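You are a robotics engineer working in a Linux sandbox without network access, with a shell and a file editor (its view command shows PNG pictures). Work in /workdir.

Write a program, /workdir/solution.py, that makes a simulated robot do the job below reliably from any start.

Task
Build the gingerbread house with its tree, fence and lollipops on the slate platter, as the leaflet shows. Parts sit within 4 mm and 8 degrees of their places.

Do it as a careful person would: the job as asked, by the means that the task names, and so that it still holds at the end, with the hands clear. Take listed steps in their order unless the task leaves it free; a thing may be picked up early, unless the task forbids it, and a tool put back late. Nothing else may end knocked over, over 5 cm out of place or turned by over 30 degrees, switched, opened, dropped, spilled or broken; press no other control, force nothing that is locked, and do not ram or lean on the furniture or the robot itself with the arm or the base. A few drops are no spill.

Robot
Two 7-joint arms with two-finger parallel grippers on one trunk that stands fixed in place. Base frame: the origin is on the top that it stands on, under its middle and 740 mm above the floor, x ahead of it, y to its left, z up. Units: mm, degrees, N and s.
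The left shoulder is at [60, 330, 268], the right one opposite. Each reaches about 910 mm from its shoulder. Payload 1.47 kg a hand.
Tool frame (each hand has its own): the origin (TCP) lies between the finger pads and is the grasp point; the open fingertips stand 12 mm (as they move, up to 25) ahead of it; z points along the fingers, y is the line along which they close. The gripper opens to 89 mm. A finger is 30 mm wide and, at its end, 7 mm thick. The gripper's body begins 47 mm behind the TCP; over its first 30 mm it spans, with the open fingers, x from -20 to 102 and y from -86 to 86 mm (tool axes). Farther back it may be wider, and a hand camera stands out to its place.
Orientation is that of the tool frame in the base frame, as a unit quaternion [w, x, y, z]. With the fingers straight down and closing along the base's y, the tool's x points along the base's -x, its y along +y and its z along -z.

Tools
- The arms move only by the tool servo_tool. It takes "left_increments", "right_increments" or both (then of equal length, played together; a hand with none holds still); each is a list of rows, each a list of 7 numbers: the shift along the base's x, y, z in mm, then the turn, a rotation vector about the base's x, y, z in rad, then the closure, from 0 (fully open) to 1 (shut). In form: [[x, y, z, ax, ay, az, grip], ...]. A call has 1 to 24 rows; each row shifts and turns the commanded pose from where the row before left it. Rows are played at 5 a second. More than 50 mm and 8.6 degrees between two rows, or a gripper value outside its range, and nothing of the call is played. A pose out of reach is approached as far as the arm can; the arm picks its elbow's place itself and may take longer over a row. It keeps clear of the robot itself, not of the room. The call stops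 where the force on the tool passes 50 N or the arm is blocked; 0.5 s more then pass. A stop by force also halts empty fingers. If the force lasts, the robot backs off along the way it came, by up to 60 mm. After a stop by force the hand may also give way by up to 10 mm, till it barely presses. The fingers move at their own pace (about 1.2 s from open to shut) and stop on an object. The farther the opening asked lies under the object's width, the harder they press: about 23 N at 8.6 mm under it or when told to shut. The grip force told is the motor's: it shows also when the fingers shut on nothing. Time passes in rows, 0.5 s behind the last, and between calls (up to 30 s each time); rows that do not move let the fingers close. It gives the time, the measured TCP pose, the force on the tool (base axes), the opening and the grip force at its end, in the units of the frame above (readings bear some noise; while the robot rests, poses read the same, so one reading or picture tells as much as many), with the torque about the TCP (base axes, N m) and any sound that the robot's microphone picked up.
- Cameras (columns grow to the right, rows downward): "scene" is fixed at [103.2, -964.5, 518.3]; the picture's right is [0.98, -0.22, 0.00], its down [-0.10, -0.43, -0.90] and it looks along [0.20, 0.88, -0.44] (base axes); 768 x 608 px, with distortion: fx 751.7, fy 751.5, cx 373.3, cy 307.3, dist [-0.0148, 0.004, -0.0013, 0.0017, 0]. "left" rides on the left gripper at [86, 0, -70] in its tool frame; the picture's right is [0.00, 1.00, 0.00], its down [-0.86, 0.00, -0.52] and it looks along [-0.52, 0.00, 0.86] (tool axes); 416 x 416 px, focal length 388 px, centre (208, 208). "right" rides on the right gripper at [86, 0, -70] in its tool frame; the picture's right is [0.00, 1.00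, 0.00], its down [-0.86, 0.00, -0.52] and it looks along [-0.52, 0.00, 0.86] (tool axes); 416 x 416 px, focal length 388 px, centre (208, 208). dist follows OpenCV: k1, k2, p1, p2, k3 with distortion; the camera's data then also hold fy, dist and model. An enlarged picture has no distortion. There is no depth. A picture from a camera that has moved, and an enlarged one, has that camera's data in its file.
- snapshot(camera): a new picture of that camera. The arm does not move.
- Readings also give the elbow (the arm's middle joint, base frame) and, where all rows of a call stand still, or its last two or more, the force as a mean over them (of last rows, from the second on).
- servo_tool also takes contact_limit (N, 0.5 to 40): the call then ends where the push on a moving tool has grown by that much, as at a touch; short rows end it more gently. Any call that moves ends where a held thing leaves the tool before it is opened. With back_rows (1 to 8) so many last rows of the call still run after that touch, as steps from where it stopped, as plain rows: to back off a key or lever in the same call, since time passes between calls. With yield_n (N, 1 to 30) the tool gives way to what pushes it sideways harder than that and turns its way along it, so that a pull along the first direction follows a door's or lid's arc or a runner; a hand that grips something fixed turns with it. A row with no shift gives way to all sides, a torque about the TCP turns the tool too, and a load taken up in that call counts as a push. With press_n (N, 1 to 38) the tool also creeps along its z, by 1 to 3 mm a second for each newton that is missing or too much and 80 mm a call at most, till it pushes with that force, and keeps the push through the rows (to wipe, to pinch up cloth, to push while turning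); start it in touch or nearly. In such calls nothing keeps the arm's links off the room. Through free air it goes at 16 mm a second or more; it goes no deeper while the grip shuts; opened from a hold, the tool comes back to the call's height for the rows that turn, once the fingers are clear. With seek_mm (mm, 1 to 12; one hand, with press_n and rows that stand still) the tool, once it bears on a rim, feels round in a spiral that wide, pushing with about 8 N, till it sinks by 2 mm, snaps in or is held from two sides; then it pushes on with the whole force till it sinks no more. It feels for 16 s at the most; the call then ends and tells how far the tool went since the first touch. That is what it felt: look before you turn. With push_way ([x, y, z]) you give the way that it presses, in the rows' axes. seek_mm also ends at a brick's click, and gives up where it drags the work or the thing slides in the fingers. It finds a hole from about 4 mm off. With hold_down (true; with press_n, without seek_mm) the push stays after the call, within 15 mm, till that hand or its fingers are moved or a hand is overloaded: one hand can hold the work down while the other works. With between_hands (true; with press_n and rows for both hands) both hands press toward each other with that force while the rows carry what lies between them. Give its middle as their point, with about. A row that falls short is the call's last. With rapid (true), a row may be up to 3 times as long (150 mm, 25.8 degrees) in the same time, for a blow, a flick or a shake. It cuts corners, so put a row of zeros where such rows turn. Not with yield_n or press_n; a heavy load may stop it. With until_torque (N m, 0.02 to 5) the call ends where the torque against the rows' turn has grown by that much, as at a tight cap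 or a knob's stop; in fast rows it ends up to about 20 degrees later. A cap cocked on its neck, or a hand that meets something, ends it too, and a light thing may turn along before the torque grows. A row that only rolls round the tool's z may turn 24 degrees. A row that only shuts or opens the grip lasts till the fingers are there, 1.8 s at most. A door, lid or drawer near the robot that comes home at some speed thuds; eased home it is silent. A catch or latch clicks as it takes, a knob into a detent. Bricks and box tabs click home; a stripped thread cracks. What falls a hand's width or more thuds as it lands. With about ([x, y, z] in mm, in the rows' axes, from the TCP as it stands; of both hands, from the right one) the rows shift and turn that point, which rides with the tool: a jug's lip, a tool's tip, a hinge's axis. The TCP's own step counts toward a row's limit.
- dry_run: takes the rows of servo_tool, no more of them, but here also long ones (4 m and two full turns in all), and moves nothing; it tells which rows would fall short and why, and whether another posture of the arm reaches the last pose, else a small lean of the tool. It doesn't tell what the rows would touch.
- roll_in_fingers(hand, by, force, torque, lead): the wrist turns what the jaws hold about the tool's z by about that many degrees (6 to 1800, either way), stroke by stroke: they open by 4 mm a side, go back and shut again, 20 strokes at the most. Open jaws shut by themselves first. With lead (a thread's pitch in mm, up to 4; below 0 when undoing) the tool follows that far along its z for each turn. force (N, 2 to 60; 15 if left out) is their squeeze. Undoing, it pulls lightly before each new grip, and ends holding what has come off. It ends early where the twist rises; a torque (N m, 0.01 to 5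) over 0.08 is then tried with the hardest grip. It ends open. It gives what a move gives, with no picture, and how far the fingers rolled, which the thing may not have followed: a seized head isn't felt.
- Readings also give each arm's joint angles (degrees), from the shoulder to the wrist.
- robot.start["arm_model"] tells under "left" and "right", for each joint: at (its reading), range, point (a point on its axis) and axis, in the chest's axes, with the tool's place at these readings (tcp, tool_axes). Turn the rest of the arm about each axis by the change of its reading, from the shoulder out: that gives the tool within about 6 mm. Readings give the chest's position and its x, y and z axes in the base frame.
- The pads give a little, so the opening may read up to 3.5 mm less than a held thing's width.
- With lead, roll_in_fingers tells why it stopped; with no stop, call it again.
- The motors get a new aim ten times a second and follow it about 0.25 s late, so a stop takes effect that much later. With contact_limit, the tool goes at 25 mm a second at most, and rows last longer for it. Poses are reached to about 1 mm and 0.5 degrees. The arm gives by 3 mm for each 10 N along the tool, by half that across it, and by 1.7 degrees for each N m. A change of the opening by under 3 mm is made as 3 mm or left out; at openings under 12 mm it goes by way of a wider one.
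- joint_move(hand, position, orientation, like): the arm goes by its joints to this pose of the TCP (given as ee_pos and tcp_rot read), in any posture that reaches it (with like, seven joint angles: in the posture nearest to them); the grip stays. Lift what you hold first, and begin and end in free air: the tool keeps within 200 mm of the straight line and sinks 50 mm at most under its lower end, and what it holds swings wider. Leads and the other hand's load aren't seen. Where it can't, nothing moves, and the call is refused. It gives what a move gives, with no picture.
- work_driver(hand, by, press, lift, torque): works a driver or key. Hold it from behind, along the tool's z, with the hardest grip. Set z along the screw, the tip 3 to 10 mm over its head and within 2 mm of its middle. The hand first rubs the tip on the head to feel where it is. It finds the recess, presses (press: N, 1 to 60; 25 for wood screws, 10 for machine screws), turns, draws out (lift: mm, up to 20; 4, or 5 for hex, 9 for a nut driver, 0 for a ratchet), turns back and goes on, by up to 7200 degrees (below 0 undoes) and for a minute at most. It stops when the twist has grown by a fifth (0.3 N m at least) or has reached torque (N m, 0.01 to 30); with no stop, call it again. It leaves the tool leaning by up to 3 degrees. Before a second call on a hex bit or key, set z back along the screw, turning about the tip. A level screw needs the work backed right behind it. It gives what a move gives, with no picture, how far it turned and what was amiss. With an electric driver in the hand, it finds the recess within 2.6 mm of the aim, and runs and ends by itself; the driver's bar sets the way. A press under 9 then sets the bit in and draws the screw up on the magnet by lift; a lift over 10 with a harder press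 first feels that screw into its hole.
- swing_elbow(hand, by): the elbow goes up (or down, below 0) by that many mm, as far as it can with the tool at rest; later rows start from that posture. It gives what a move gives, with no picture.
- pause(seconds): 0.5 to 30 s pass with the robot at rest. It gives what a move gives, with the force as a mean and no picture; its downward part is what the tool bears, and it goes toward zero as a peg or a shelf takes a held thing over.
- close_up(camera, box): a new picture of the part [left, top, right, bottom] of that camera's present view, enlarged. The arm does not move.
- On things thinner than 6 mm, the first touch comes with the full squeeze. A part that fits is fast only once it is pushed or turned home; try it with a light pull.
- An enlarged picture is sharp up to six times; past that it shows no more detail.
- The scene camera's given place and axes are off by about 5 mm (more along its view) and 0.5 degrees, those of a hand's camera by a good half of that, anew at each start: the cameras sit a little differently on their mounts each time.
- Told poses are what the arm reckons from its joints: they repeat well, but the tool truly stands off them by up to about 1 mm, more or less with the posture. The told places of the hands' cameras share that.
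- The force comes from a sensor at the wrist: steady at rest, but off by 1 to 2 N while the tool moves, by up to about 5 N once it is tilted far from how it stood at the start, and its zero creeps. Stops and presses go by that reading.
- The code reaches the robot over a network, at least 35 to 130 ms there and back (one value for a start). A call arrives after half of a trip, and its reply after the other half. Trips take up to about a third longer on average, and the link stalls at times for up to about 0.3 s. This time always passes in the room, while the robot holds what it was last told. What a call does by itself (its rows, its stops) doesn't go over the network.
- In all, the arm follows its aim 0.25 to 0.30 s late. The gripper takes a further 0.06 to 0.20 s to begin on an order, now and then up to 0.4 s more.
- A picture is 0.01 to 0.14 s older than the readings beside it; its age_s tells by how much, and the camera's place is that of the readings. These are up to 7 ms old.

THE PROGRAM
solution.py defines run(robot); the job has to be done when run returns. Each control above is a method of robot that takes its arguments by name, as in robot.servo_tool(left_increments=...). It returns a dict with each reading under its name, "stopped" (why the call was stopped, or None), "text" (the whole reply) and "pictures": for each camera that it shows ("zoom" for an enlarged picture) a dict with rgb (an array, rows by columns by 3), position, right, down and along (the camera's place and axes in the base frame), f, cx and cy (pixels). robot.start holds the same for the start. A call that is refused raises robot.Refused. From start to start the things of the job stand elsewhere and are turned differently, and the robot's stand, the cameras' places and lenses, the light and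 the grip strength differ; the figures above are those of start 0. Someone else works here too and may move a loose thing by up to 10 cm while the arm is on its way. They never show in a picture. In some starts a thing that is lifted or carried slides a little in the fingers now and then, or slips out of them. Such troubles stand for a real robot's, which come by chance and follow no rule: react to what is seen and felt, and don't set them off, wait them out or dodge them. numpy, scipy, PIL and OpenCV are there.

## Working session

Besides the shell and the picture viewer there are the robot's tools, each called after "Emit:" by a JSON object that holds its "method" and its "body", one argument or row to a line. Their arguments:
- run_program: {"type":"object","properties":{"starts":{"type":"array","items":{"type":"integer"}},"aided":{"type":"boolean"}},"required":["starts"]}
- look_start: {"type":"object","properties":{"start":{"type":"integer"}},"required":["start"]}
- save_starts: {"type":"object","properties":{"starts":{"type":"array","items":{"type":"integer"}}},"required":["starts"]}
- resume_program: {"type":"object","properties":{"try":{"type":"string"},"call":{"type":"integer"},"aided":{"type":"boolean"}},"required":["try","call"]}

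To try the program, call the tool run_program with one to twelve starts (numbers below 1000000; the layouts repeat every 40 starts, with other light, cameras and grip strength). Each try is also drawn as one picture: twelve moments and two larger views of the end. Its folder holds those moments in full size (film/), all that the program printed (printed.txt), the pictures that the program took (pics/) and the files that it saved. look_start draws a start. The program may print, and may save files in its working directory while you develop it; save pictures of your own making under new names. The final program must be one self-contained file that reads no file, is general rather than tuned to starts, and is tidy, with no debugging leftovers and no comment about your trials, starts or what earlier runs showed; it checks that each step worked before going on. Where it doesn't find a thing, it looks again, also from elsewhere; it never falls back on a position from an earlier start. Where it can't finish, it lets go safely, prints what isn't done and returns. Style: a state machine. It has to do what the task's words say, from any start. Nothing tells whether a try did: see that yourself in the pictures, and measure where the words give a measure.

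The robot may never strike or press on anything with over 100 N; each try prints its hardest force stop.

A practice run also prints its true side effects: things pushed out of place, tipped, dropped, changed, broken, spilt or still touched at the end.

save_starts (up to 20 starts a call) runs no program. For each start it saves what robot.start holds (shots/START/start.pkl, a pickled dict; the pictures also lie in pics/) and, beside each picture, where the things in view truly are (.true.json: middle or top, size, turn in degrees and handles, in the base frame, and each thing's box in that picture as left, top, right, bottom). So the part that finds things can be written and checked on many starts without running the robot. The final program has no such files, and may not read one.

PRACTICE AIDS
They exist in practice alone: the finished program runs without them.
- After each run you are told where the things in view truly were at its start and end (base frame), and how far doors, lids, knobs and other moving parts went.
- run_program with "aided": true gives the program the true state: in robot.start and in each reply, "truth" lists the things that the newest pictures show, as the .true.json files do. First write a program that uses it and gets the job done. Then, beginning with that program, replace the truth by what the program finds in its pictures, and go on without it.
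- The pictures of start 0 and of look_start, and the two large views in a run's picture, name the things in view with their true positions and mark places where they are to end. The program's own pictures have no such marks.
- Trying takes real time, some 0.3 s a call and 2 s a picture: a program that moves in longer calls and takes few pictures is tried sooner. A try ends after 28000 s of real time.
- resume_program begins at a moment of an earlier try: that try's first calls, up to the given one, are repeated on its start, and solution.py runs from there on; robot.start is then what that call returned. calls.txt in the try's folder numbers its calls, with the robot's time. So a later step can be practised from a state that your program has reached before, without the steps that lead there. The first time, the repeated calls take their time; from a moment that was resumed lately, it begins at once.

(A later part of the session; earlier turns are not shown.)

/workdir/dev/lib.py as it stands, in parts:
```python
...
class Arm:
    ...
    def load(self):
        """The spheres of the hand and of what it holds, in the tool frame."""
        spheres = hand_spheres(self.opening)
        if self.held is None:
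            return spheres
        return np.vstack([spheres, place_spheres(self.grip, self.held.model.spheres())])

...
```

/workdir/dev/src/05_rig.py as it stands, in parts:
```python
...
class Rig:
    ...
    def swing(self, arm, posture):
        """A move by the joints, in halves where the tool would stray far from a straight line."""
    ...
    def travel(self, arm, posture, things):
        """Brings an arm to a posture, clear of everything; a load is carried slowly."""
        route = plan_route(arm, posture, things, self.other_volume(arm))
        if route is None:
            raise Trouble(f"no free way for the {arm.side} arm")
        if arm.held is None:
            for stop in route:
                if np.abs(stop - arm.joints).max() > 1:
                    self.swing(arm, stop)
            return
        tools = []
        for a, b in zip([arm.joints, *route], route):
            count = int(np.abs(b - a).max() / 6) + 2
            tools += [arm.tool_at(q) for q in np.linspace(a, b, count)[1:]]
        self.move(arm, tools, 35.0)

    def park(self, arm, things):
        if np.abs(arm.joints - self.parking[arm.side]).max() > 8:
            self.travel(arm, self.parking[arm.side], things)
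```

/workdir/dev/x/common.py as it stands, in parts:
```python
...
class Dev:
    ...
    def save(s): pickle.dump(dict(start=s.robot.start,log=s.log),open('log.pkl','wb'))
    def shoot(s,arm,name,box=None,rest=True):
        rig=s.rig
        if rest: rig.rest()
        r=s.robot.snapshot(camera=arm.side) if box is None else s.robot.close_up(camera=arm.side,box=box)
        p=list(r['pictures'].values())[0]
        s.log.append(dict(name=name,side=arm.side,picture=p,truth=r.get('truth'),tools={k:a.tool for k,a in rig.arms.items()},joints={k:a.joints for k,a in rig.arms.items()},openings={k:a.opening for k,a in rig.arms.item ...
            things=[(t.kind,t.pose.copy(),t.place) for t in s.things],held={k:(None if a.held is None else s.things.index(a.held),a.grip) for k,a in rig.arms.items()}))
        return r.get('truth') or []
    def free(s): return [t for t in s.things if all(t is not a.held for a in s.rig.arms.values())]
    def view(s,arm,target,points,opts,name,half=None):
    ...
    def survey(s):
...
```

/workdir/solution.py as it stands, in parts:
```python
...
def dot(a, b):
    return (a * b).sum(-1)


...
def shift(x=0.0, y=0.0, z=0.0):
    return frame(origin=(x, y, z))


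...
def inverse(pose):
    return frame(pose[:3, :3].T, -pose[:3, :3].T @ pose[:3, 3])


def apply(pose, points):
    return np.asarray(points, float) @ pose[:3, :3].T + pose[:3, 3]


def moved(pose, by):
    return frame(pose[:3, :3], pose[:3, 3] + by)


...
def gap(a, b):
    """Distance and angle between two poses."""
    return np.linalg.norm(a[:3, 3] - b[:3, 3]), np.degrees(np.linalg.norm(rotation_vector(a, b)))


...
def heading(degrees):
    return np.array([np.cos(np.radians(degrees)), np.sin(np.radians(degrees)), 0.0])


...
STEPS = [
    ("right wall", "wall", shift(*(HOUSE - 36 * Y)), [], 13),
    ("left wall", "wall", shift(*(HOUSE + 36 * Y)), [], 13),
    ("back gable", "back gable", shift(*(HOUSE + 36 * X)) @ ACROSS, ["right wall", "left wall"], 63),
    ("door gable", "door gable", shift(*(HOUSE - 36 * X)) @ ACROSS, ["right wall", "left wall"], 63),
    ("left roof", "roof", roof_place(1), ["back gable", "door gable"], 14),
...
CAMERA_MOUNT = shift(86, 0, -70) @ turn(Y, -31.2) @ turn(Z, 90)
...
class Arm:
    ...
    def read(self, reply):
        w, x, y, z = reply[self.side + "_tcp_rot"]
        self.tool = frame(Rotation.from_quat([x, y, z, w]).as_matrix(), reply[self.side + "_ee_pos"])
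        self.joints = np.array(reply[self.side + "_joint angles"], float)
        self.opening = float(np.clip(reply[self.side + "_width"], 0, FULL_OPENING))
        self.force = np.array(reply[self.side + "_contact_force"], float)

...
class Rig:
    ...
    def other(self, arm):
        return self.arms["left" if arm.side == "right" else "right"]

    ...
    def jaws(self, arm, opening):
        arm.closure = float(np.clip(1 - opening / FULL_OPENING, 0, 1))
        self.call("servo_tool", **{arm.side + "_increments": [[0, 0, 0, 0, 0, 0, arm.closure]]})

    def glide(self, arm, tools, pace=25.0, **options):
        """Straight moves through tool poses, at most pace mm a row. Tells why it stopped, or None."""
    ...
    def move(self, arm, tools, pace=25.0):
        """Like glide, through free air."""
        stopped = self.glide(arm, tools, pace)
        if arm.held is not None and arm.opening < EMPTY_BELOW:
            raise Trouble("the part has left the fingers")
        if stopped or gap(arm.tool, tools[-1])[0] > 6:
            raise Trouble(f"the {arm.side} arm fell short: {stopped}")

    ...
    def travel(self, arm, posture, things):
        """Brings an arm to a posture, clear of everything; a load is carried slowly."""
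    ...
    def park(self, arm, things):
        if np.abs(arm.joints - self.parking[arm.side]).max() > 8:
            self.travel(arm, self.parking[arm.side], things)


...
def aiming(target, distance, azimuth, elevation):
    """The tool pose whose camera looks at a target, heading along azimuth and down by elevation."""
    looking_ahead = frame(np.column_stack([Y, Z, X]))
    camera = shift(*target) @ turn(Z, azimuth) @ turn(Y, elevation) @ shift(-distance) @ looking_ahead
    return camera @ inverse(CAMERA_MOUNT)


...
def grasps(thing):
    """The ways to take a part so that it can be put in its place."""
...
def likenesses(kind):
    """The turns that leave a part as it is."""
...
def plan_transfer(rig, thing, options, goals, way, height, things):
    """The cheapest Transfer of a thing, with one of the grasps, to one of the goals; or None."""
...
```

```bash
cd /workdir; cat dev/x/aided.py dev/x/common.py dev/x/truth.py dev/x/exp1.py dev/x/survey.py dev/showlog.py dev/build.py dev/feas.py
```

```text
import pickle, time
def run(robot):
    rig=Rig(robot); log=[]
    try: work(robot,rig,log)
    finally: pickle.dump(dict(start=robot.start,log=log),open('log.pkl','wb'))
def work(robot,rig,log):
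    things=fixtures()+[Thing("leaflet",shift(420,-100,0)@turn(Y,36)),Thing("leaflet",shift(420,-400,0)@turn(Y,36))]
    def shoot(arm,name,box=None,rest=True):
        if rest: rig.rest()
        r=robot.snapshot(camera=arm.side) if box is None else robot.close_up(camera=arm.side,box=box)
        p=list(r['pictures'].values())[0]
        log.append(dict(name=name,side=arm.side,picture=p,truth=r.get('truth'),tools={s:a.tool for s,a in rig.arms.items()},joints={s:a.joints for s,a in rig.arms.items()},openings={s:a.opening for s,a in rig.arms.items()},
            things=[(t.kind,t.pose.copy(),t.place) for t in things],held={s:(None if a.held is None else things.index(a.held),a.grip) for s,a in rig.arms.items()}))
        return r.get('truth') or []
    def free(): return [t for t in things if all(t is not a.held for a in rig.arms.values())]
    def view(arm,target,points,opts,name,half=None):
        c,q=plan_view(arm,points,opts,free(),rig.other_volume(arm),[a.held for a in rig.arms.values() if a.held is not None])
        if q is None: print('[no view]',end=''); return []
        rig.travel(arm,q,free())
        box=None
        if half:
            d=np.linalg.norm((arm.tool@CAMERA_MOUNT)[:3,3]-target); h=int(min(208,388*half/d)); box=[208-h,208-h,208+h,208+h]
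        return shoot(arm,name,box)
    def seen(tr,th,near=None):
        c=[x for x in map(true_thing,tr) if x is not None and x.kind==th.kind]
        ref=th.truth['centre'] if near is None else near
        others=[t for t in things if t.kind==th.kind and t is not th]
        c=[x for x in c if not any(np.linalg.norm(np.subtract(x.truth['centre'],o.truth['centre']))<6 for o in others)]
        return min(c,key=lambda x:np.linalg.norm(np.subtract(x.truth['centre'],ref))) if c else None
    for a in rig.arms.values(): rig.park(a,things)
    trs=[]
    for side,spots in (("left",[(200,110),(440,90)]),("right",[(200,-190),(440,-200),(440,-500),(210,-520)])):
        arm=rig.arms[side]
        for x,y in spots: trs.append(view(arm,None,np.array([[x,y,200.]]),[(0,aiming((x,y,0),490,0,90 if x<300 else 85))],'survey'))
        rig.park(arm,things)
    things[:]=fixtures()+true_things(trs)
    P=[t for t in things if t.kind=='platter'][0]
    for arm in rig.arms.values():
        c=P.pose[:3,3]+10*Z
        for want in (-70,70):
            view(arm,c,c[None]+30*Z,[(abs(az-want)/60+abs(el-65)/40,aiming(c,290,az,el)) for az in range(-180,180,20) for el in (45,55,65,80)],'platter')
        rig.park(arm,things)
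    done=set()
    for name,kind,pose,pre,h in STEPS:
      for attempt in range(2):
        c=[t for t in things if t.kind==kind and t.place is None]
        if not c: break
        th=min(c,key=lambda t:t.pose[0,3] if kind=='wall' else 0); G=P.pose@pose
        way=way_of(kind,G); goals=[G@s for s in likenesses(kind)]
        p=plan_transfer(rig,th,grasps(th),goals,way,h,things)
        if p is None: print(name,'NO PLAN'); th.place='skip'; break
        arm=p.arm; obs=rig.other(arm); print(name,arm.side[0],end=' ')
        try:
            rig.park(obs,things)
            rig.travel(arm,p.pick_posture,things)
            if arm.opening<80: rig.jaws(arm,89)
            tr=shoot(arm,'approach '+name)
            s=seen(tr,th)
            for o in things:
                if hasattr(o,'truth') and o.place is None and o is not th:
                    so=seen(tr,o)
                    if so is not None and 3<np.linalg.norm(np.subtract(so.truth['centre'],o.truth['centre']))<120:
                        print('OTHER MOVED',o.kind,o.truth['centre'],so.truth['centre'],so.truth['yaw']-o.truth['yaw'],end=' '); o.pose,o.truth=so.pose,so.truth
            if s is None or np.linalg.norm(np.subtract(s.truth['centre'],th.truth['centre']))>3:
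                if s is None:
                    c0=th.middle; s=seen(view(arm,c0,c0[None]+30*Z,[(abs(el-90)/40,aiming(c0,400,az,el)) for az in range(-180,180,30) for el in (60,75,90)],'moved '+name),th)
                print('MOVED',th.truth['centre'],s and s.truth['centre'],s and s.truth['yaw']-th.truth['yaw'])
                if s is not None: th.pose,th.truth=s.pose,s.truth
                continue
            tool=th.pose@p.grasp.tool
            rig.jaws(arm,p.grasp.opening)
            rig.move(arm,[tool@shift(z=-30)])
            st=rig.glide(arm,[tool],4,contact_limit=5)
            if st: print('TOUCH %.1f'%gap(arm.tool,tool)[0],end=' ')
            rig.jaws(arm,0); print('w%.1f'%arm.opening,end=' ')
            if arm.opening<2.5:
                tr=shoot(arm,'missed '+name); s=seen(tr,th); print('MISSED',th.truth['centre'],s and s.truth['centre']); rig.jaws(arm,40); rig.move(arm,[tool@shift(z=-70)])
                if s is not None: th.pose,th.truth=s.pose,s.truth
                continue
            arm.held,arm.grip=th,inverse(arm.tool)@th.pose
            home=arm.tool.copy(); home_q=arm.joints.copy(); centre_in=apply(inverse(arm.tool),th.truth['centre'])
            phase='lift'; t0=time.time()
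            lift=next((z for z in range(30,130,10) if room_gap(place_spheres(moved(home,z*Z),arm.load()),free()).min()>=20),60)
            rig.move(arm,[moved(home,lift*Z)],12); up_q=arm.joints.copy()
            phase='carry'
            rig.travel(arm,p.place_posture,free())
            hover=moved(p.goal@inverse(arm.grip),-h*way)
            phase='hover'
            rig.move(arm,[hover],8)
            th.pose=arm.tool@arm.grip
            shoot(arm,'hover own '+name)
            pts=apply(th.pose,th.model.spheres()[:,:3]); mid=(th.middle+apply(p.goal,(th.model.low+th.model.high)/2))/2
            pts=np.vstack([pts,apply(P.pose,P.model.spheres()[::2,:3])+4*Z]); pts=pts[np.linalg.norm(pts-mid,axis=1)<100]
            opts=[(2*(1-abs(dot(heading(az),arm.tool[:3,1])))+abs(el-30)/40+d/400,aiming(mid,d,az,el)) for az in range(-180,180,20) for el in (20,30,45,60) for d in (240,320)]
            tr=view(obs,mid,pts,opts,'hover obs '+name,95)
            rig.rest(0.5)
            if arm.opening<2.5: raise Trouble('left at hover')
            s=seen(tr or log[-1]['truth'],th,apply(arm.tool,centre_in))
            d=np.zeros(3)
            if s is not None:
                d=np.array(s.truth['centre'])-apply(arm.tool,centre_in)
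                if kind=='lollipop': d=np.array(s.truth['centre'])-apply(th.pose,(0,0,-16.5))
                if kind=='roof': d=np.zeros(3)
                print('slide',(d@arm.tool[:3,:3]).round(1),'tilt',s.truth['tilt'],'w%.1f'%arm.opening,end=' ')
            if not all(x in done for x in pre):
                phase='back'; rig.park(obs,free()); rig.move(arm,[moved(hover,-15*way)]); rig.travel(arm,up_q,free()); rig.glide(arm,[home],3,contact_limit=4); rig.jaws(arm,p.grasp.opening); th.pose=arm.tool@arm.grip; arm.held=None
                rig.move(arm,[arm.tool@shift(z=-70)]); print('put back'); th.place='skip'; break
            if np.linalg.norm(d)>1.5: hover=moved(hover,-d); rig.move(arm,[hover],4)
            phase='insert'
            end=moved(hover,(h+(3 if kind!='lollipop' else 6))*way)
            st=rig.glide(arm,[end],1.3,contact_limit=4)
            print('depth %.1f'%(dot(arm.tool[:3,3]-hover[:3,3],way)-h),'F',arm.force.round(0),(st or '')[:12],end=' ')
            if arm.opening<2.5: raise Trouble('left at insert')
            rig.move(arm,[moved(arm.tool,-1.0*way)])
            shoot(obs,'seated obs '+name,rest=False)
            rig.jaws(arm,p.grasp.width+8); arm.held=None; th.pose=p.goal; th.place=name
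            rig.move(arm,[arm.tool@shift(z=-70)],12)
            rig.jaws(arm,89)
            tr=shoot(arm,'placed '+name); s=seen(tr,th,th.middle)
            if s is not None:
                th.truth=s.truth; print('at',apply(inverse(P.pose),s.truth['centre']).round(1),'yaw',(s.truth['yaw']-P.truth['yaw'])%180,'tilt',s.truth['tilt'],end=' ')
                if np.linalg.norm(np.array(s.truth['centre'])-th.middle)<8: done.add(name)
            print(); break
        except Trouble as e:
            if arm.held is None: print('TROUBLE',e); th.place='skip'; break
            at=arm.tool[:3,3].copy(); print('DROP in',phase,e,'tool from home',(at-home[:3,3]).round(),end=' ')
            if arm.opening>2.5: print('STILL HELD'); return
            arm.held=None; rig.rest(1.0); shoot(arm,'dropped '+name)
            rig.jaws(arm,89); rig.move(arm,[moved(arm.tool,60*Z)]); rig.park(obs,free())
            c0=np.array([at[0],at[1],10.]); s=None
            for want,wel in ((0,90),(60,50),(-60,50)):
                tr=view(arm,c0,c0[None]+30*Z,[(abs(az-want)/60+abs(el-wel)/20,aiming(c0,330,az,el)) for az in range(-180,180,30) for el in (50,60,75,90)],'lost '+name)
                s=seen(tr,th,c0) or s
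            print('->',s and (s.truth['centre'],s.truth['size'],s.truth['yaw'],s.truth['tilt'],s.truth['foot_top_z']))
            if s is not None and (s.truth['tilt']<4 or kind=='lollipop'): th.pose,th.truth=s.pose,s.truth
            else:
                th.place='skip'; th.pose=shift(0,0,-300)
                if s is not None: th.truth=s.truth
                break
    for a in rig.arms.values(): rig.park(a,things)
import pickle, time
class Dev:
    def __init__(s,robot):
        s.robot=robot; s.rig=Rig(robot); s.log=[]
        s.things=fixtures()+[Thing("leaflet",shift(420,-100,0)@turn(Y,36)),Thing("leaflet",shift(420,-400,0)@turn(Y,36))]
    def save(s): pickle.dump(dict(start=s.robot.start,log=s.log),open('log.pkl','wb'))
    def shoot(s,arm,name,box=None,rest=True):
        rig=s.rig
        if rest: rig.rest()
        r=s.robot.snapshot(camera=arm.side) if box is None else s.robot.close_up(camera=arm.side,box=box)
        p=list(r['pictures'].values())[0]
        s.log.append(dict(name=name,side=arm.side,picture=p,truth=r.get('truth'),tools={k:a.tool for k,a in rig.arms.items()},joints={k:a.joints for k,a in rig.arms.items()},openings={k:a.opening for k,a in rig.arms.items()},
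            things=[(t.kind,t.pose.copy(),t.place) for t in s.things],held={k:(None if a.held is None else s.things.index(a.held),a.grip) for k,a in rig.arms.items()}))
        return r.get('truth') or []
    def free(s): return [t for t in s.things if all(t is not a.held for a in s.rig.arms.values())]
    def view(s,arm,target,points,opts,name,half=None):
        rig=s.rig
        c,q=plan_view(arm,points,opts,s.free(),rig.other_volume(arm),[a.held for a in rig.arms.values() if a.held is not None])
        if q is None: print('[no view]',end=''); return []
        rig.travel(arm,q,s.free())
        box=None
        if half:
            d=np.linalg.norm((arm.tool@CAMERA_MOUNT)[:3,3]-target); h=int(np.clip(388*half/d,35,208)); box=[208-h,208-h,208+h,208+h]
        return s.shoot(arm,name,box)
    def survey(s):
        rig=s.rig
        for a in rig.arms.values(): rig.park(a,s.things)
        trs=[]
        for side,spots in (("left",[(200,110),(440,90)]),("right",[(200,-190),(440,-200),(440,-500),(210,-520)])):
            arm=rig.arms[side]
            for x,y in spots: trs.append(s.view(arm,None,np.array([[x,y,200.]]),[(0,aiming((x,y,0),490,0,90 if x<300 else 85))],'survey'))
            rig.park(arm,s.things)
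        s.things[:]=fixtures()+true_things(trs)
        s.P=[t for t in s.things if t.kind=='platter'][0]
KINDS={'slate platter':'platter','gingerbread side wall':'wall','gingerbread door gable':'door gable','gingerbread back gable':'back gable','gingerbread roof panel':'roof','striped candy stick':'candy stick','forked tree biscuit':'forked tree','pointed tree biscuit':'pointed tree','fence biscuit':'fence','orange lollipop':'lollipop','gingerbread leaflet':'leaflet','wall biscuit holder':'rack','garden biscuit holder':'rack'}
def true_thing(t):
    k=KINDS.get(t['name'])
    if k is None: return None
    c=np.array(t['centre'],float); yaw=t['yaw']
    if k in('platter','rack'): pose=shift(c[0],c[1],0)@turn(Z,yaw+90)
    elif k=='leaflet': pose=shift(c[0],c[1],0)@turn(Z,yaw+90)@shift(-96)@turn(Y,36)
    elif k=='roof': pose=shift(c[0],c[1],3)@turn(Z,yaw+90)@turn(X,90)
    elif k=='candy stick': pose=z_along(heading(yaw+90),c)
    elif k=='lollipop':
        h=heading(yaw-90); s=(9.5-c[2])/16.5 if c[2]>7 else np.sin(np.radians(10))
        pose=z_along(h*np.sqrt(1-s*s)+s*Z,[*(c+16.5*h)[:2],9.5])
    else: pose=shift(c[0],c[1],round(t['foot_top_z'][0]))@turn(Z,yaw)
    th=Thing(k,pose); th.truth=t
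    return th
def true_things(truths):
    T={}
    for tr in truths:
        for t in tr or []: T[(t['name'],tuple(t['centre']))]=t
    out=[x for x in map(true_thing,T.values()) if x is not None]
    return out
def fixtures():
    return [Thing('trunk',np.eye(4)),Thing('arm foot',shift(60,330,0)),Thing('arm foot',shift(60,-330,0))]
def way_of(kind,goal):
    return -goal[:3,1] if kind=='roof' else -Z
def restore(D,i):
    l=D['log'][i]
    class R: start=D['start']
    rig=Rig(R)
    things=[]
    for k,p,pl in l.get('things',[]):
        t=Thing(k,p); t.place=pl; things.append(t)
    for s,a in rig.arms.items():
        a.tool,a.joints,a.opening=l['tools'][s],l['joints'][s],l['openings'][s]
        if 'held' in l and l['held'][s][0] is not None: a.held,a.grip=things[l['held'][s][0]],l['held'][s][1]
    return rig,things,l
def run(robot):
    d=Dev(robot); rig=d.rig; d.survey()
    key=int(round(d.P.pose[0,3]))
    mode={383:0,404:1,372:2,368:3}[key]
    th=max([t for t in d.things if t.kind=='roof'],key=lambda t:t.pose[1,3])
    arm=rig.arms['left']
    g,pk=min([(g,plan_pick(rig,arm,th,g,d.things)) for g in grasps(th) if g.cost<0.05],key=lambda x:x[1][0] if x[1] else 99)
    rig.travel(arm,pk[1],d.things); tool=th.pose@g.tool
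    rig.jaws(arm,30); rig.move(arm,[tool],8); d.shoot(arm,'at')
    def rep(n):
        r=robot.pause(seconds=0.6); print(n,r['left_width'],r['left_finger_force'],r['left_contact_force'],end=' | ')
    if mode==0: rig.jaws(arm,0); rep('shut')
    if mode==1: rig.jaws(arm,0); rep('shut')
    if mode==2: rig.jaws(arm,19); rep(19); rig.jaws(arm,15); rep(15)
    if mode==3: rig.jaws(arm,19); rep(19); rig.jaws(arm,13); rep(13)
    if mode:
        rig.move(arm,[moved(tool,50*Z)],8); rep('up')
        rig.move(arm,[moved(tool,50*Z)@turn(X,35)],8); rep('tilt'); d.shoot(arm,'tilt'); rig.rest(10); rep('later')
        rig.move(arm,[moved(tool,50*Z),moved(tool,2*Z)],6)
    rig.jaws(arm,30); rig.move(arm,[moved(tool,70*Z)]); d.shoot(arm,'after')
    print('mode',mode); d.save()
import pickle, time
def run(robot):
    rig=Rig(robot)
    things=[Thing("trunk",np.eye(4)),Thing("leaflet",shift(420,-100,0)@turn(Y,36)),Thing("leaflet",shift(420,-400,0)@turn(Y,36))]
    log=[]
    def shoot(arm,name):
        rig.rest()
        r=robot.snapshot(camera=arm.side)
        p=r['pictures'][arm.side]
        log.append(dict(name=name,side=arm.side,picture=p,truth=r.get('truth'),tools={s:a.tool for s,a in rig.arms.items()},joints={s:a.joints for s,a in rig.arms.items()},openings={s:a.opening for s,a in rig.arms.items()}))
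        m=inverse(CAMERA_MOUNT)@inverse(arm.tool)@camera_pose(p)
        return m
    def go(arm,tool):
        q=arm.postures(tool); 
        if not len(q): print('unreachable'); return False
        g=arm_gap(arm,q,hand_spheres(89),things,rig.other_volume(arm))
        c=arm.awkwardness(q)+100*(g<5)
        rig.travel(arm,q[np.argmin(c)],things)
        return True
    for a in rig.arms.values(): rig.park(a,things)
    for side,spots in (("left",[(200,110),(440,90)]),("right",[(200,-190),(440,-200),(440,-500),(210,-520)])):
        arm=rig.arms[side]
        for x,y in spots:
            try:
                if go(arm,aiming((x,y,0),490,0,90 if x<300 else 85)):
                    m=shoot(arm,'survey')
                    print(side,x,y,m[:3,3].round(1),end=' | ')
            except Trouble as e: print(e)
        rig.park(arm,things)
    T={}
    for l in log:
        for t in l['truth']: T[(t['name'],tuple(t['centre']))]=t
    P=[t for t in T.values() if t['name']=='slate platter'][0]
    L=[t for t in T.values() if t['name']=='gingerbread leaflet'][0]
    things=[things[0],Thing("leaflet",shift(*L['centre'][:2],0)@turn(Z,L['yaw']+90)@shift(-96)@turn(Y,36))]
    c=np.array([*P['centre'][:2],10.])
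    for side,views in (("left",[(-10,75,300),(-70,60,300),(60,70,280)]),("right",[(10,75,300),(70,60,300),(-60,70,280)])):
        arm=rig.arms[side]
        for az,el,d in views:
            try:
                if go(arm,aiming(c,d,az,el)): m=shoot(arm,'platter'); print(m[:3,3].round(1),end=' ')
            except Trouble as e: print(e)
        rig.park(arm,things)
    print(len(T))
    pickle.dump(dict(start=robot.start,log=log),open('log.pkl','wb'))
import sys,pickle,cv2,numpy as np,re
ims=[]
name=sys.argv[1]
for f in sys.argv[3:]:
    L=pickle.load(open(f'/workdir/runs/{f}/log.pkl','rb'))['log']
    for i,l in enumerate(L):
        if re.search(name,l['name']):
            im=l['picture']['rgb'][:,:,::-1].copy()
            cv2.putText(im,f"{f[-7:]} {i} {l['name']}",(3,14),0,0.45,(255,255,0),1); ims.append(im)
c=int(sys.argv[2])
while len(ims)%c: ims.append(np.zeros_like(ims[0]))
cv2.imwrite('/workdir/dev/m1.png',np.vstack([np.hstack(ims[i:i+c]) for i in range(0,len(ims),c)]))
print(len(ims))
import sys,glob
# usage: build.py out [extra files...]   (concatenates dev/src/*.py and the extras)
out=sys.argv[1]
parts=[open(f).read() for f in sorted(glob.glob('/workdir/dev/src/*.py'))]+[open(f).read() for f in sys.argv[2:]]
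open(out,'w').write('\n\n\n'.join(p.strip('\n') for p in parts)+'\n')
from lib import *
import pickle,time,sys,glob
for f in sorted(glob.glob('../runs/008_*/log.pkl')):
  D=pickle.load(open(f,'rb'))
  class R: start=D['start']
  rig=Rig(R)
  things=fixtures()+true_things([l['truth'] for l in D['log']])
  P=[t for t in things if t.kind=='platter'][0]
  out=[];t0=time.time()
  for name,kind,pose,pre,h in STEPS:
    c=[t for t in things if t.kind==kind and t.place is None]
    if not c: out.append('MISSING '+name); continue
    th=c[0]; G=P.pose@pose
    p=plan_transfer(rig,th,grasps(th),[G@s for s in likenesses(kind)],way_of(kind,G),h,things)
    out.append('NONE(%s %s)'%(name,th.pose[:2,3].round()) if p is None else '%s%.1f'%(p.arm.side[0],p.cost))
    th.pose=G; th.place=name
  print(f.split('/')[2],*out,'%.0fs'%(time.time()-t0))
```

View /workdir/start0/pics/000_scene.png

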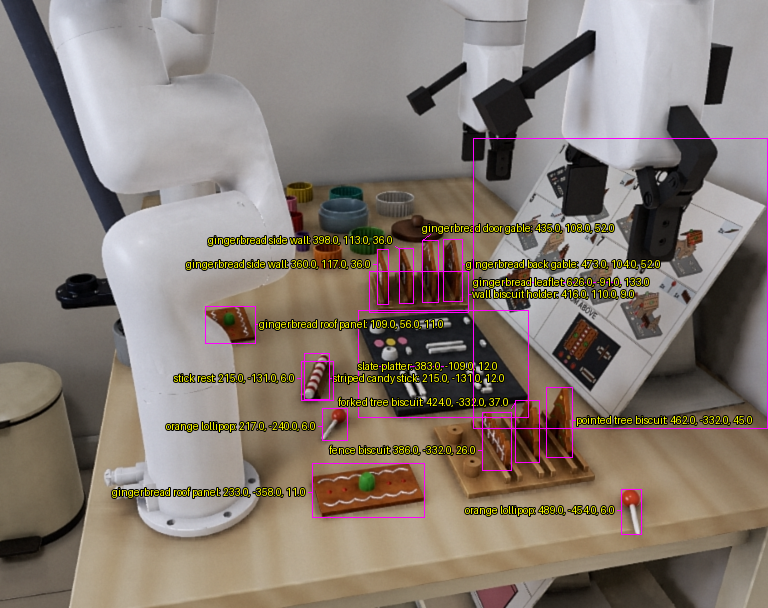

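```bash
cd /workdir; cat > dev/x/exp2.py <<'EOF'
def run(robot):
    d=Dev(robot); rig=d.rig; d.survey(); P=d.P; things=d.things
    try:
      for n,(name,kind,pose,pre,h) in enumerate(STEPS[9:11]):
        th=[t for t in things if t.kind==kind and t.place is None][0]
        G=P.pose@pose
        p=plan_transfer(rig,th,grasps(th),[G@s for s in likenesses(kind)],-Z,h,things)
        if p is None: print('noplan'); th.place='x'; continue
        arm=p.arm; obs=rig.other(arm); rig.park(obs,things)
        rig.travel(arm,p.pick_posture,things); tr=d.shoot(arm,'approach')
        s=min([x for x in map(true_thing,tr) if x is not None and x.kind==kind],key=lambda x:gap(x.pose,th.pose)[0]); th.pose=s.pose
        print(s.truth)
        tool=th.pose@p.grasp.tool
        rig.jaws(arm,p.grasp.opening); rig.move(arm,[tool@shift(z=-30)]); rig.glide(arm,[tool],4,contact_limit=5)
        rig.jaws(arm,12); arm.held,arm.grip=th,inverse(arm.tool)@th.pose
        rig.move(arm,[moved(arm.tool,60*Z)],12); rig.travel(arm,p.place_posture,d.free())
        hover=moved(p.goal@inverse(arm.grip),h*Z); rig.move(arm,[hover],8); th.pose=arm.tool@arm.grip
        mid=G[:3,3]-15*Z
        opts=[(2*abs(dot(heading(az),arm.tool[:3,1]))+abs(el-20)/40+dd/400,aiming(mid,dd,az,el)) for az in range(-180,180,20) for el in (12,20,30,45,60) for dd in (240,320)]
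        def lol(tr): return min([t for t in tr if 'lolli' in t['name']],key=lambda t:np.linalg.norm(t['centre']-mid))
        def rep(n,tr):
            t=lol(tr); print(n,apply(inverse(G),t['centre']).round(1),t['tilt'],t['yaw'],t['foot_top_z'],arm.force.round(1),arm.tool[2,3].round(1))
        tr=d.view(obs,mid,mid[None]+np.array([[0,0,0],[0,0,-10],[0,0,15.]]),opts,'hover',45); rep('hover',tr)
        off=apply(inverse(moved(G,h*Z)),lol(tr)['centre'])+(0,0,16.5); off[2]=0
        hover=moved(hover,-G[:3,:3]@off); rig.move(arm,[hover],4)
        dd=np.linalg.norm((obs.tool@CAMERA_MOUNT)[:3,3]-mid); hh=int(388*45/dd); box=[208-hh,208-hh,208+hh,208+hh]
        st=rig.glide(arm,[moved(hover,-(h+6)*Z)],1.3,contact_limit=4); rep('touch',d.shoot(obs,'touch',box))
        if n==0:
            for lim in (10,12):
                st=rig.glide(arm,[moved(arm.tool,-12*Z)],1.0,contact_limit=lim); rep('push',d.shoot(obs,'push',box))
        rig.jaws(arm,30); arm.held=None; rep('open',d.shoot(obs,'open',box))
        rig.move(arm,[arm.tool@shift(z=-70)],12); th.pose=G; th.place=name
        rep('left',d.shoot(obs,'left',box)); rig.jaws(arm,89)
    finally: d.save()
EOF
python3 dev/build.py solution.py dev/x/truth.py dev/x/common.py dev/x/exp2.py
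```

```text
(no output)
```

Emit:
{"method": "run_program", "body": {
  "starts": [10],
  "aided": true
}}

```text
start 10: the program crashed; ended at 68 s after 33 calls; force stops 0; side effects: lollipop is still touched; picture: runs/012_start10/film.png
truly, at the start (base frame, mm): slate platter middle [415.0, -314.0, 12.0], turned -96.0 degrees; gingerbread side wall middle [383.0, -75.0, 36.0], turned -89.0 degrees; gingerbread side wall middle [421.0, -74.0, 36.0], turned -89.0 degrees; gingerbread door gable middle [459.0, -74.0, 52.0], turned -89.0 degrees; gingerbread back gable middle [497.0, -73.0, 52.0], turned -89.0 degrees; gingerbread roof panel middle [282.0, -70.0, 11.0], turned -177.0 degrees; gingerbread roof panel middle [76.0, -531.0, 11.0], turned -15.0 degrees; striped candy stick middle [214.0, -252.0, 12.0], turned 5.0 degrees; forked tree biscuit middle [453.0, -534.0, 37.0], turned -93.0 degrees; pointed tree biscuit middle [491.0, -536.0, 45.0], turned -93.0 degrees; fence biscuit middle [415.0, -532.0, 26.0], turned -93.0 degrees; orange lollipop middle [266.0, -199.0, 6.0], turned 139.0 degrees; orange lollipop middle [241.0, -366.0, 6.0], turned 13.0 degrees; wall biscuit holder middle [440.0, -74.0, 9.0], turned -89.0 degrees; garden biscuit holder middle [434.0, -533.0, 12.0], turned -93.0 degrees; green biscuit cutter middle [380.0, 130.0, 16.0], turned 25.0 degrees
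truly, at the end (base frame, mm): slate platter middle [415.0, -314.0, 12.0], turned -96.0 degrees; gingerbread side wall middle [383.0, -75.0, 36.0], turned -89.0 degrees; gingerbread side wall middle [421.0, -74.0, 36.0], turned -89.0 degrees; gingerbread door gable middle [459.0, -74.0, 52.0], turned -89.0 degrees; gingerbread back gable middle [497.0, -73.0, 52.0], turned -89.0 degrees; gingerbread roof panel middle [282.0, -70.0, 11.0], turned -177.0 degrees; gingerbread roof panel middle [76.0, -531.0, 11.0], turned -15.0 degrees; striped candy stick middle [214.0, -252.0, 12.0], turned 5.0 degrees; forked tree biscuit middle [453.0, -534.0, 37.0], turned -93.0 degrees; pointed tree biscuit middle [491.0, -536.0, 45.0], turned -93.0 degrees; fence biscuit middle [415.0, -532.0, 26.0], turned -93.0 degrees; orange lollipop middle [367.0, -243.0, 73.0], turned 52.0 degrees; orange lollipop middle [241.0, -366.0, 6.0], turned 13.0 degrees; stick rest middle [214.0, -252.0, 6.0], turned -85.0 degrees; wall biscuit holder middle [440.0, -74.0, 9.0], turned -89.0 degrees; gingerbread leaflet middle [637.0, -320.0, 133.0], turned -93.0 degrees
{'name': 'orange lollipop', 'centre': [266.0, -199.0, 6.0], 'size': [19.0, 19.0, 52.0], 'yaw': 139.0, 'tilt': 80, 'foot_top_z': [-9.0, 22.0]}
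Traceback (most recent call last):
  File "solution.py", line 1001, in run
    rig.move(arm,[moved(arm.tool,60*Z)],12); rig.travel(arm,p.place_posture,d.free())
                                             ~~~~~~~~~~^^^^^^^^^^^^^^^^^^^^^^^^^^^^^^
  File "solution.py", line 733, in travel
    self.move(arm, tools, 35.0)
    ~~~~~~~~~^^^^^^^^^^^^^^^^^^
  File "solution.py", line 704, in move
    raise Trouble(f"the {arm.side} arm fell short: {stopped}")
<run_path>.Trouble: the left arm fell short: None
```

```bash
cd /workdir; ls runs/012_start10; tail -5 runs/012_start10/calls.txt | cut -c1-600; ls runs/012_start10/pics | tail -3
```

```text
calls.txt
film
film.png
log.pkl
pics
printed.txt
solution.py
29 53.5 s servo_tool
30 55.5 s servo_tool
31 57.3 s servo_tool
32 63.6 s servo_tool
33 68.4 s servo_tool
025_right.png
032_left.json
032_left.png
```

```bash
cd /workdir; python3 - <<'EOF'
s=open('dev/x/common.py').read()
s=s.replace('''class Dev:
    def __init__(s,robot):
        s.robot=robot;''','''class Rec:
    def __init__(s,robot): s._r=robot; s.start=robot.start; s.Refused=robot.Refused; s.calls=[]
    def __getattr__(s,n):
        f=getattr(s._r,n)
        def g(**a):
            try: r=f(**a)
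            except s.Refused as e: s.calls.append((n,a,str(e))); raise
            s.calls.append((n,a,{k:v for k,v in r.items() if k not in('pictures','truth')})); return r
        return g
class Dev:
    def __init__(s,robot):
        robot=Rec(robot); s.robot=robot;''').replace("log=s.log)","log=s.log,calls=s.robot.calls)")
open('dev/x/common.py','w').write(s)
EOF
python3 dev/build.py solution.py dev/x/truth.py dev/x/common.py dev/x/exp2.py
```

```text
(no output)
```

Emit:
{"method": "run_program", "body": {
  "starts": [10],
  "aided": true
}}

```text
start 10: the program crashed; ended at 70 s after 33 calls; force stops 0; side effects: lollipop is still touched; picture: runs/013_start10/film.png
truly, at the start (base frame, mm): slate platter middle [415.0, -314.0, 12.0], turned -96.0 degrees; gingerbread side wall middle [383.0, -75.0, 36.0], turned -89.0 degrees; gingerbread side wall middle [421.0, -74.0, 36.0], turned -89.0 degrees; gingerbread door gable middle [459.0, -74.0, 52.0], turned -89.0 degrees; gingerbread back gable middle [497.0, -73.0, 52.0], turned -89.0 degrees; gingerbread roof panel middle [282.0, -70.0, 11.0], turned -177.0 degrees; gingerbread roof panel middle [76.0, -531.0, 11.0], turned -15.0 degrees; striped candy stick middle [214.0, -252.0, 12.0], turned 5.0 degrees; forked tree biscuit middle [453.0, -534.0, 37.0], turned -93.0 degrees; pointed tree biscuit middle [491.0, -536.0, 45.0], turned -93.0 degrees; fence biscuit middle [415.0, -532.0, 26.0], turned -93.0 degrees; orange lollipop middle [266.0, -199.0, 6.0], turned 139.0 degrees; orange lollipop middle [241.0, -366.0, 6.0], turned 13.0 degrees; wall biscuit holder middle [440.0, -74.0, 9.0], turned -89.0 degrees; garden biscuit holder middle [434.0, -533.0, 12.0],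 turned -93.0 degrees; green biscuit cutter middle [380.0, 130.0, 16.0], turned 25.0 degrees
truly, at the end (base frame, mm): slate platter middle [415.0, -314.0, 12.0], turned -96.0 degrees; gingerbread side wall middle [383.0, -75.0, 36.0], turned -89.0 degrees; gingerbread door gable middle [459.0, -74.0, 52.0], turned -89.0 degrees; gingerbread back gable middle [497.0, -73.0, 52.0], turned -89.0 degrees; gingerbread roof panel middle [282.0, -70.0, 11.0], turned -177.0 degrees; gingerbread roof panel middle [76.0, -531.0, 11.0], turned -15.0 degrees; striped candy stick middle [214.0, -252.0, 12.0], turned 5.0 degrees; forked tree biscuit middle [453.0, -534.0, 37.0], turned -93.0 degrees; pointed tree biscuit middle [491.0, -536.0, 45.0], turned -93.0 degrees; fence biscuit middle [415.0, -532.0, 26.0], turned -93.0 degrees; orange lollipop middle [368.0, -245.0, 74.0], turned 49.0 degrees; orange lollipop middle [241.0, -366.0, 6.0], turned 13.0 degrees; stick rest middle [214.0, -252.0, 6.0], turned -85.0 degrees; wall biscuit holder middle [440.0, -74.0, 9.0], turned -89.0 degrees; gingerbread leaflet middle [637.0, -320.0, 133.0], turned -93.0 degrees; garden biscuit holder middle [434.0, -533.0, 12.0], turned -93.0 degrees
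{'name': 'orange lollipop', 'centre': [266.0, -199.0, 6.0], 'size': [19.0, 19.0, 52.0], 'yaw': 139.0, 'tilt': 80, 'foot_top_z': [-9.0, 22.0]}
Traceback (most recent call last):
  File "solution.py", line 1010, in run
    rig.move(arm,[moved(arm.tool,60*Z)],12); rig.travel(arm,p.place_posture,d.free())
                                             ~~~~~~~~~~^^^^^^^^^^^^^^^^^^^^^^^^^^^^^^
  File "solution.py", line 733, in travel
    self.move(arm, tools, 35.0)
    ~~~~~~~~~^^^^^^^^^^^^^^^^^^
  File "solution.py", line 704, in move
    raise Trouble(f"the {arm.side} arm fell short: {stopped}")
<run_path>.Trouble: the left arm fell short: None
```

```bash
cd /workdir; python3 dev/build.py dev/lib.py dev/x/truth.py; cd dev; python3 - <<'EOF'
from lib import *
import pickle
D=pickle.load(open('../runs/013_start10/log.pkl','rb'))
for n,a,r in D['calls'][-4:]:
    print(n,{k:(np.round(v,2).tolist() if k.endswith('ments') and len(v)<3 else len(v)) for k,v in a.items()})
    print(r['text'][:900])
print(np.round(D['calls'][-1][1]['left_increments'],2))
print(D['start']['arm_model']['left']['range'])
EOF
```

```text
servo_tool {'left_increments': [[0.0, 0.0, 0.0, 0.0, 0.0, 0.0, 0.87]]}
time: 56.9
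left_ee_pos: [278.8, -182.8, 30.0]
left_tcp_rot: [-0.235, -0.402, 0.879, -0.107]
left_contact_force: [0.3, 0.2, 0.7]
left_mean force: [0.22, 0.34, 0.45]
left_ft_torque: [0.03, -0.03, 0.03]
left_width: 17.6
left_finger_force: 19.1
left_joint angles: [51.5, 30.8, 9.1, 114.6, 46.0, 33.9, -110.5]
left_elbow: [174.9, 172.9, 492.8]
right_ee_pos: [300.0, -520.0, 399.8]
right_tcp_rot: [0.002, 0.996, -0.088, 0.001]
right_contact_force: [0.0, 0.0, 0.1]
right_mean force: [-0.01, 0.0, 0.0]
right_ft_torque: [-0.01, 0.0, 0.01]
right_width: 88.8
right_finger_force: 0.1
right_joint angles: [-38.3, -31.2, 0.1, 117.3, -0.1, 93.8, -28.2]
right_elbow: [-23.9, -263.8, 546.0]
left joints allow a turn about the tool's z of: [130.0, -300.0]
chest position: [-0.0, 0.2, 268.1]
chest axes: [[1.0, 0.0, 0.0], [0.0, 1.0, 0.0], [0.0, 0.0, 1.0]]
servo_tool {'left_increments': 5}
time: 58.5
left_ee_pos: [278.8, -182.8, 89.8]
left_tcp_rot: [-0.235, -0.402, 0.879, -0.107]
left_contact_force: [0.4, 0.2, 0.0]
left_ft_torque: [-0.04, 0.02, 0.03]
left_width: 17.6
left_finger_force: 18.8
left_joint angles: [51.7, 23.3, 8.0, 115.1, 41.6, 39.8, -104.1]
left_elbow: [156.1, 197.1, 516.9]
right_ee_pos: [300.0, -520.0, 399.8]
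right_tcp_rot: [0.002, 0.996, -0.088, 0.001]
right_contact_force: [0.1, 0.2, 0.0]
right_ft_torque: [-0.03, 0.01, 0.01]
right_width: 88.8
right_finger_force: 0.0
right_joint angles: [-38.3, -31.2, 0.1, 117.3, -0.1, 93.8, -28.2]
right_elbow: [-23.9, -263.8, 546.0]
left joints allow a turn about the tool's z of: [140.0, -290.0]
chest position: [-0.0, 0.2, 268.1]
chest axes: [[1.0, 0.0, 0.0], [0.0, 1.0, 0.0], [0.0, 0.0, 1.0]]
servo_tool {'left_increments': 24}
time: 64.8
left_ee_pos: [346.9, -272.6, 97.2]
left_tcp_rot: [0.36, 0.866, 0.344, 0.044]
left_contact_force: [-0.2, 0.6, -0.2]
left_ft_torque: [-0.11, -0.08, 0.01]
left_width: 17.6
left_finger_force: 18.0
left_joint angles: [75.8, 36.2, -2.0, 102.3, 88.5, -7.6, 26.5]
left_elbow: [115.0, 122.0, 473.9]
right_ee_pos: [300.0, -520.0, 399.8]
right_tcp_rot: [0.002, 0.996, -0.088, 0.001]
right_contact_force: [0.0, 0.1, 0.0]
right_ft_torque: [-0.01, 0.0, 0.01]
right_width: 88.8
right_finger_force: 0.1
right_joint angles: [-38.3, -31.2, 0.1, 117.3, -0.1, 93.8, -28.2]
right_elbow: [-23.9, -263.8, 546.0]
left joints allow a turn about the tool's z of: [360.0, -240.0]
chest position: [-0.0, 0.2, 268.1]
chest axes: [[1.0, 0.0, 0.0], [0.0, 1.0, 0.0], [0.0, 0.0, 1.0]]
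servo_tool {'left_increments': 15}
time: 69.6
left_ee_pos: [350.6, -236.3, 97.7]
left_tcp_rot: [0.401, 0.424, 0.81, -0.054]
left_contact_force: [-0.4, 0.2, -0.8]
left_ft_torque: [-0.13, -0.16, 0.01]
left_width: 17.6
left_finger_force: 19.1
left_joint angles: [121.1, 52.9, -50.7, 111.5, 79.0, -1.7, 140.3]
left_elbow: [-36.1, 92.1, 418.0]
left hand out of reach, approached as far as the arm can: row 12 (row 12: the arm would meet the robot's body; short by 5.0 mm and 6.0 degrees)
right_ee_pos: [300.0, -520.0, 399.8]
right_tcp_rot: [0.002, 0.996, -0.088, 0.001]
right_contact_force: [0.0, 0.0, 0.0]
right_ft_torque: [-0.01, 0.0, 0.01]
right_width: 88.8
right_finger_force: 0.0
right_joint angles: [-38.3, -31.2, 0.1, 117.3, -0.1, 93.8, -28.2]
right_elbow: [-23.9, -263.8, 546.0]
left joints allow a turn about the tool's z of: [360.0, 0.0]
chest position: [-0.0, 0.2, 268.1]
chest axes: [[1.0, 0.0, 0.0], [0.0, 1.0, 0.0], [0.0, 0.0,
[[ 1.5   1.51 -0.02 -0.04  0.05  0.11  0.87]
 [ 1.3   1.89 -0.04 -0.04  0.05  0.11  0.87]
 [ 1.09  2.26 -0.07 -0.04  0.05  0.11  0.87]
 [ 0.87  2.62 -0.09 -0.04  0.04  0.1   0.87]
 [ 0.64  2.98 -0.1  -0.05  0.04  0.1   0.87]
 [ 0.4   3.32 -0.1  -0.05  0.04  0.1   0.87]
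 [ 0.15  3.65 -0.1  -0.05  0.04  0.1   0.87]
 [-0.11  3.97 -0.09 -0.05  0.04  0.1   0.87]
 [-0.37  4.27 -0.07 -0.05  0.04  0.1   0.87]
 [-0.64  4.56 -0.04 -0.05  0.03  0.1   0.87]
 [-0.92  4.84 -0.01 -0.06  0.03  0.1   0.87]
 [-1.2   5.1   0.04 -0.06  0.03  0.1   0.87]
 [-1.49  5.35  0.09 -0.06  0.03  0.1   0.87]
 [-1.78  5.58  0.16 -0.06  0.02  0.1   0.87]
 [-2.08  5.8   0.23 -0.06  0.02  0.1   0.87]]
[[-175.0, 175.0], [-116.0, 118.0], [-175.0, 175.0], [-3.0, 181.0], [-175.0, 175.0], [-95.0, 178.0], [-175.0, 175.0]]
```

```bash
cd /workdir; python3 - <<'EOF'
s=open('dev/src/05_rig.py').read()
a=s.index('        if arm.held is None:\n            for stop in route:'); b=s.index('    def park(')
s=s[:a]+'''        for stop in route:
            if np.abs(stop - arm.joints).max() > 1:
                self.swing(arm, stop)

'''+s[b:]
s=s.replace("clear of everything; a load is carried slowly.","clear of everything.")
open('dev/src/05_rig.py','w').write(s)
EOF
python3 dev/build.py solution.py dev/x/truth.py dev/x/common.py dev/x/exp2.py
```

```text
(no output)
```

Emit:
{"method": "run_program", "body": {
  "starts": [10],
  "aided": true
}}

```text
start 10: the program crashed; ended at 58 s after 32 calls; force stops 0; side effects: lollipop is still touched; picture: runs/014_start10/film.png
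truly, at the start (base frame, mm): slate platter middle [415.0, -314.0, 12.0], turned -96.0 degrees; gingerbread side wall middle [383.0, -75.0, 36.0], turned -89.0 degrees; gingerbread side wall middle [421.0, -74.0, 36.0], turned -89.0 degrees; gingerbread door gable middle [459.0, -74.0, 52.0], turned -89.0 degrees; gingerbread back gable middle [497.0, -73.0, 52.0], turned -89.0 degrees; gingerbread roof panel middle [282.0, -70.0, 11.0], turned -177.0 degrees; gingerbread roof panel middle [76.0, -531.0, 11.0], turned -15.0 degrees; striped candy stick middle [214.0, -252.0, 12.0], turned 5.0 degrees; forked tree biscuit middle [453.0, -534.0, 37.0], turned -93.0 degrees; pointed tree biscuit middle [491.0, -536.0, 45.0], turned -93.0 degrees; fence biscuit middle [415.0, -532.0, 26.0], turned -93.0 degrees; orange lollipop middle [266.0, -199.0, 6.0], turned 139.0 degrees; orange lollipop middle [241.0, -366.0, 6.0], turned 13.0 degrees; wall biscuit holder middle [440.0, -74.0, 9.0], turned -89.0 degrees; garden biscuit holder middle [434.0, -533.0, 12.0], turned -93.0 degrees; green biscuit cutter middle [380.0, 130.0, 16.0], turned 25.0 degrees
truly, at the end (base frame, mm): slate platter middle [415.0, -314.0, 12.0], turned -96.0 degrees; gingerbread side wall middle [383.0, -75.0, 36.0], turned -89.0 degrees; gingerbread side wall middle [421.0, -74.0, 36.0], turned -89.0 degrees; gingerbread door gable middle [459.0, -74.0, 52.0], turned -89.0 degrees; gingerbread back gable middle [497.0, -73.0, 52.0], turned -89.0 degrees; gingerbread roof panel middle [282.0, -70.0, 11.0], turned -177.0 degrees; gingerbread roof panel middle [76.0, -531.0, 11.0], turned -15.0 degrees; striped candy stick middle [214.0, -252.0, 12.0], turned 5.0 degrees; forked tree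 biscuit middle [453.0, -534.0, 37.0], turned -93.0 degrees; pointed tree biscuit middle [491.0, -536.0, 45.0], turned -93.0 degrees; fence biscuit middle [415.0, -532.0, 26.0], turned -93.0 degrees; orange lollipop middle [265.0, -198.0, 67.0], turned 140.0 degrees; orange lollipop middle [241.0, -366.0, 6.0], turned 13.0 degrees; stick rest middle [214.0, -252.0, 6.0], turned -85.0 degrees; wall biscuit holder middle [440.0, -74.0, 9.0], turned -89.0 degrees; orange biscuit cutter middle [295.0, 70.0, 16.0], turned -21.0 degrees
{'name': 'orange lollipop', 'centre': [266.0, -199.0, 6.0], 'size': [19.0, 19.0, 52.0], 'yaw': 139.0, 'tilt': 80, 'foot_top_z': [-9.0, 22.0]}
Traceback (most recent call last):
  File "solution.py", line 670, in call
    reply = getattr(self.robot, control)(**arguments)
  File "solution.py", line 949, in g
    try: r=f(**a)
           ~^^^^^
Refused: it found no way there; nothing moved

During handling of the above exception, another exception occurred:

Traceback (most recent call last):
  File "solution.py", line 1003, in run
    rig.move(arm,[moved(arm.tool,60*Z)],12); rig.travel(arm,p.place_posture,d.free())
                                             ~~~~~~~~~~^^^^^^^^^^^^^^^^^^^^^^^^^^^^^^
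  File "solution.py", line 726, in travel
    self.swing(arm, stop)
    ~~~~~~~~~~^^^^^^^^^^^
  File "solution.py", line 714, in swing
    stopped = self.call("joint_move", hand=arm.side, position=tool[:3, 3].tolist(),
  File "solution.py", line 672, in call
    raise Trouble(f"{control} was refused: {refusal}")
<run_path>.Trouble: joint_move was refused: it found no way there; nothing moved
```

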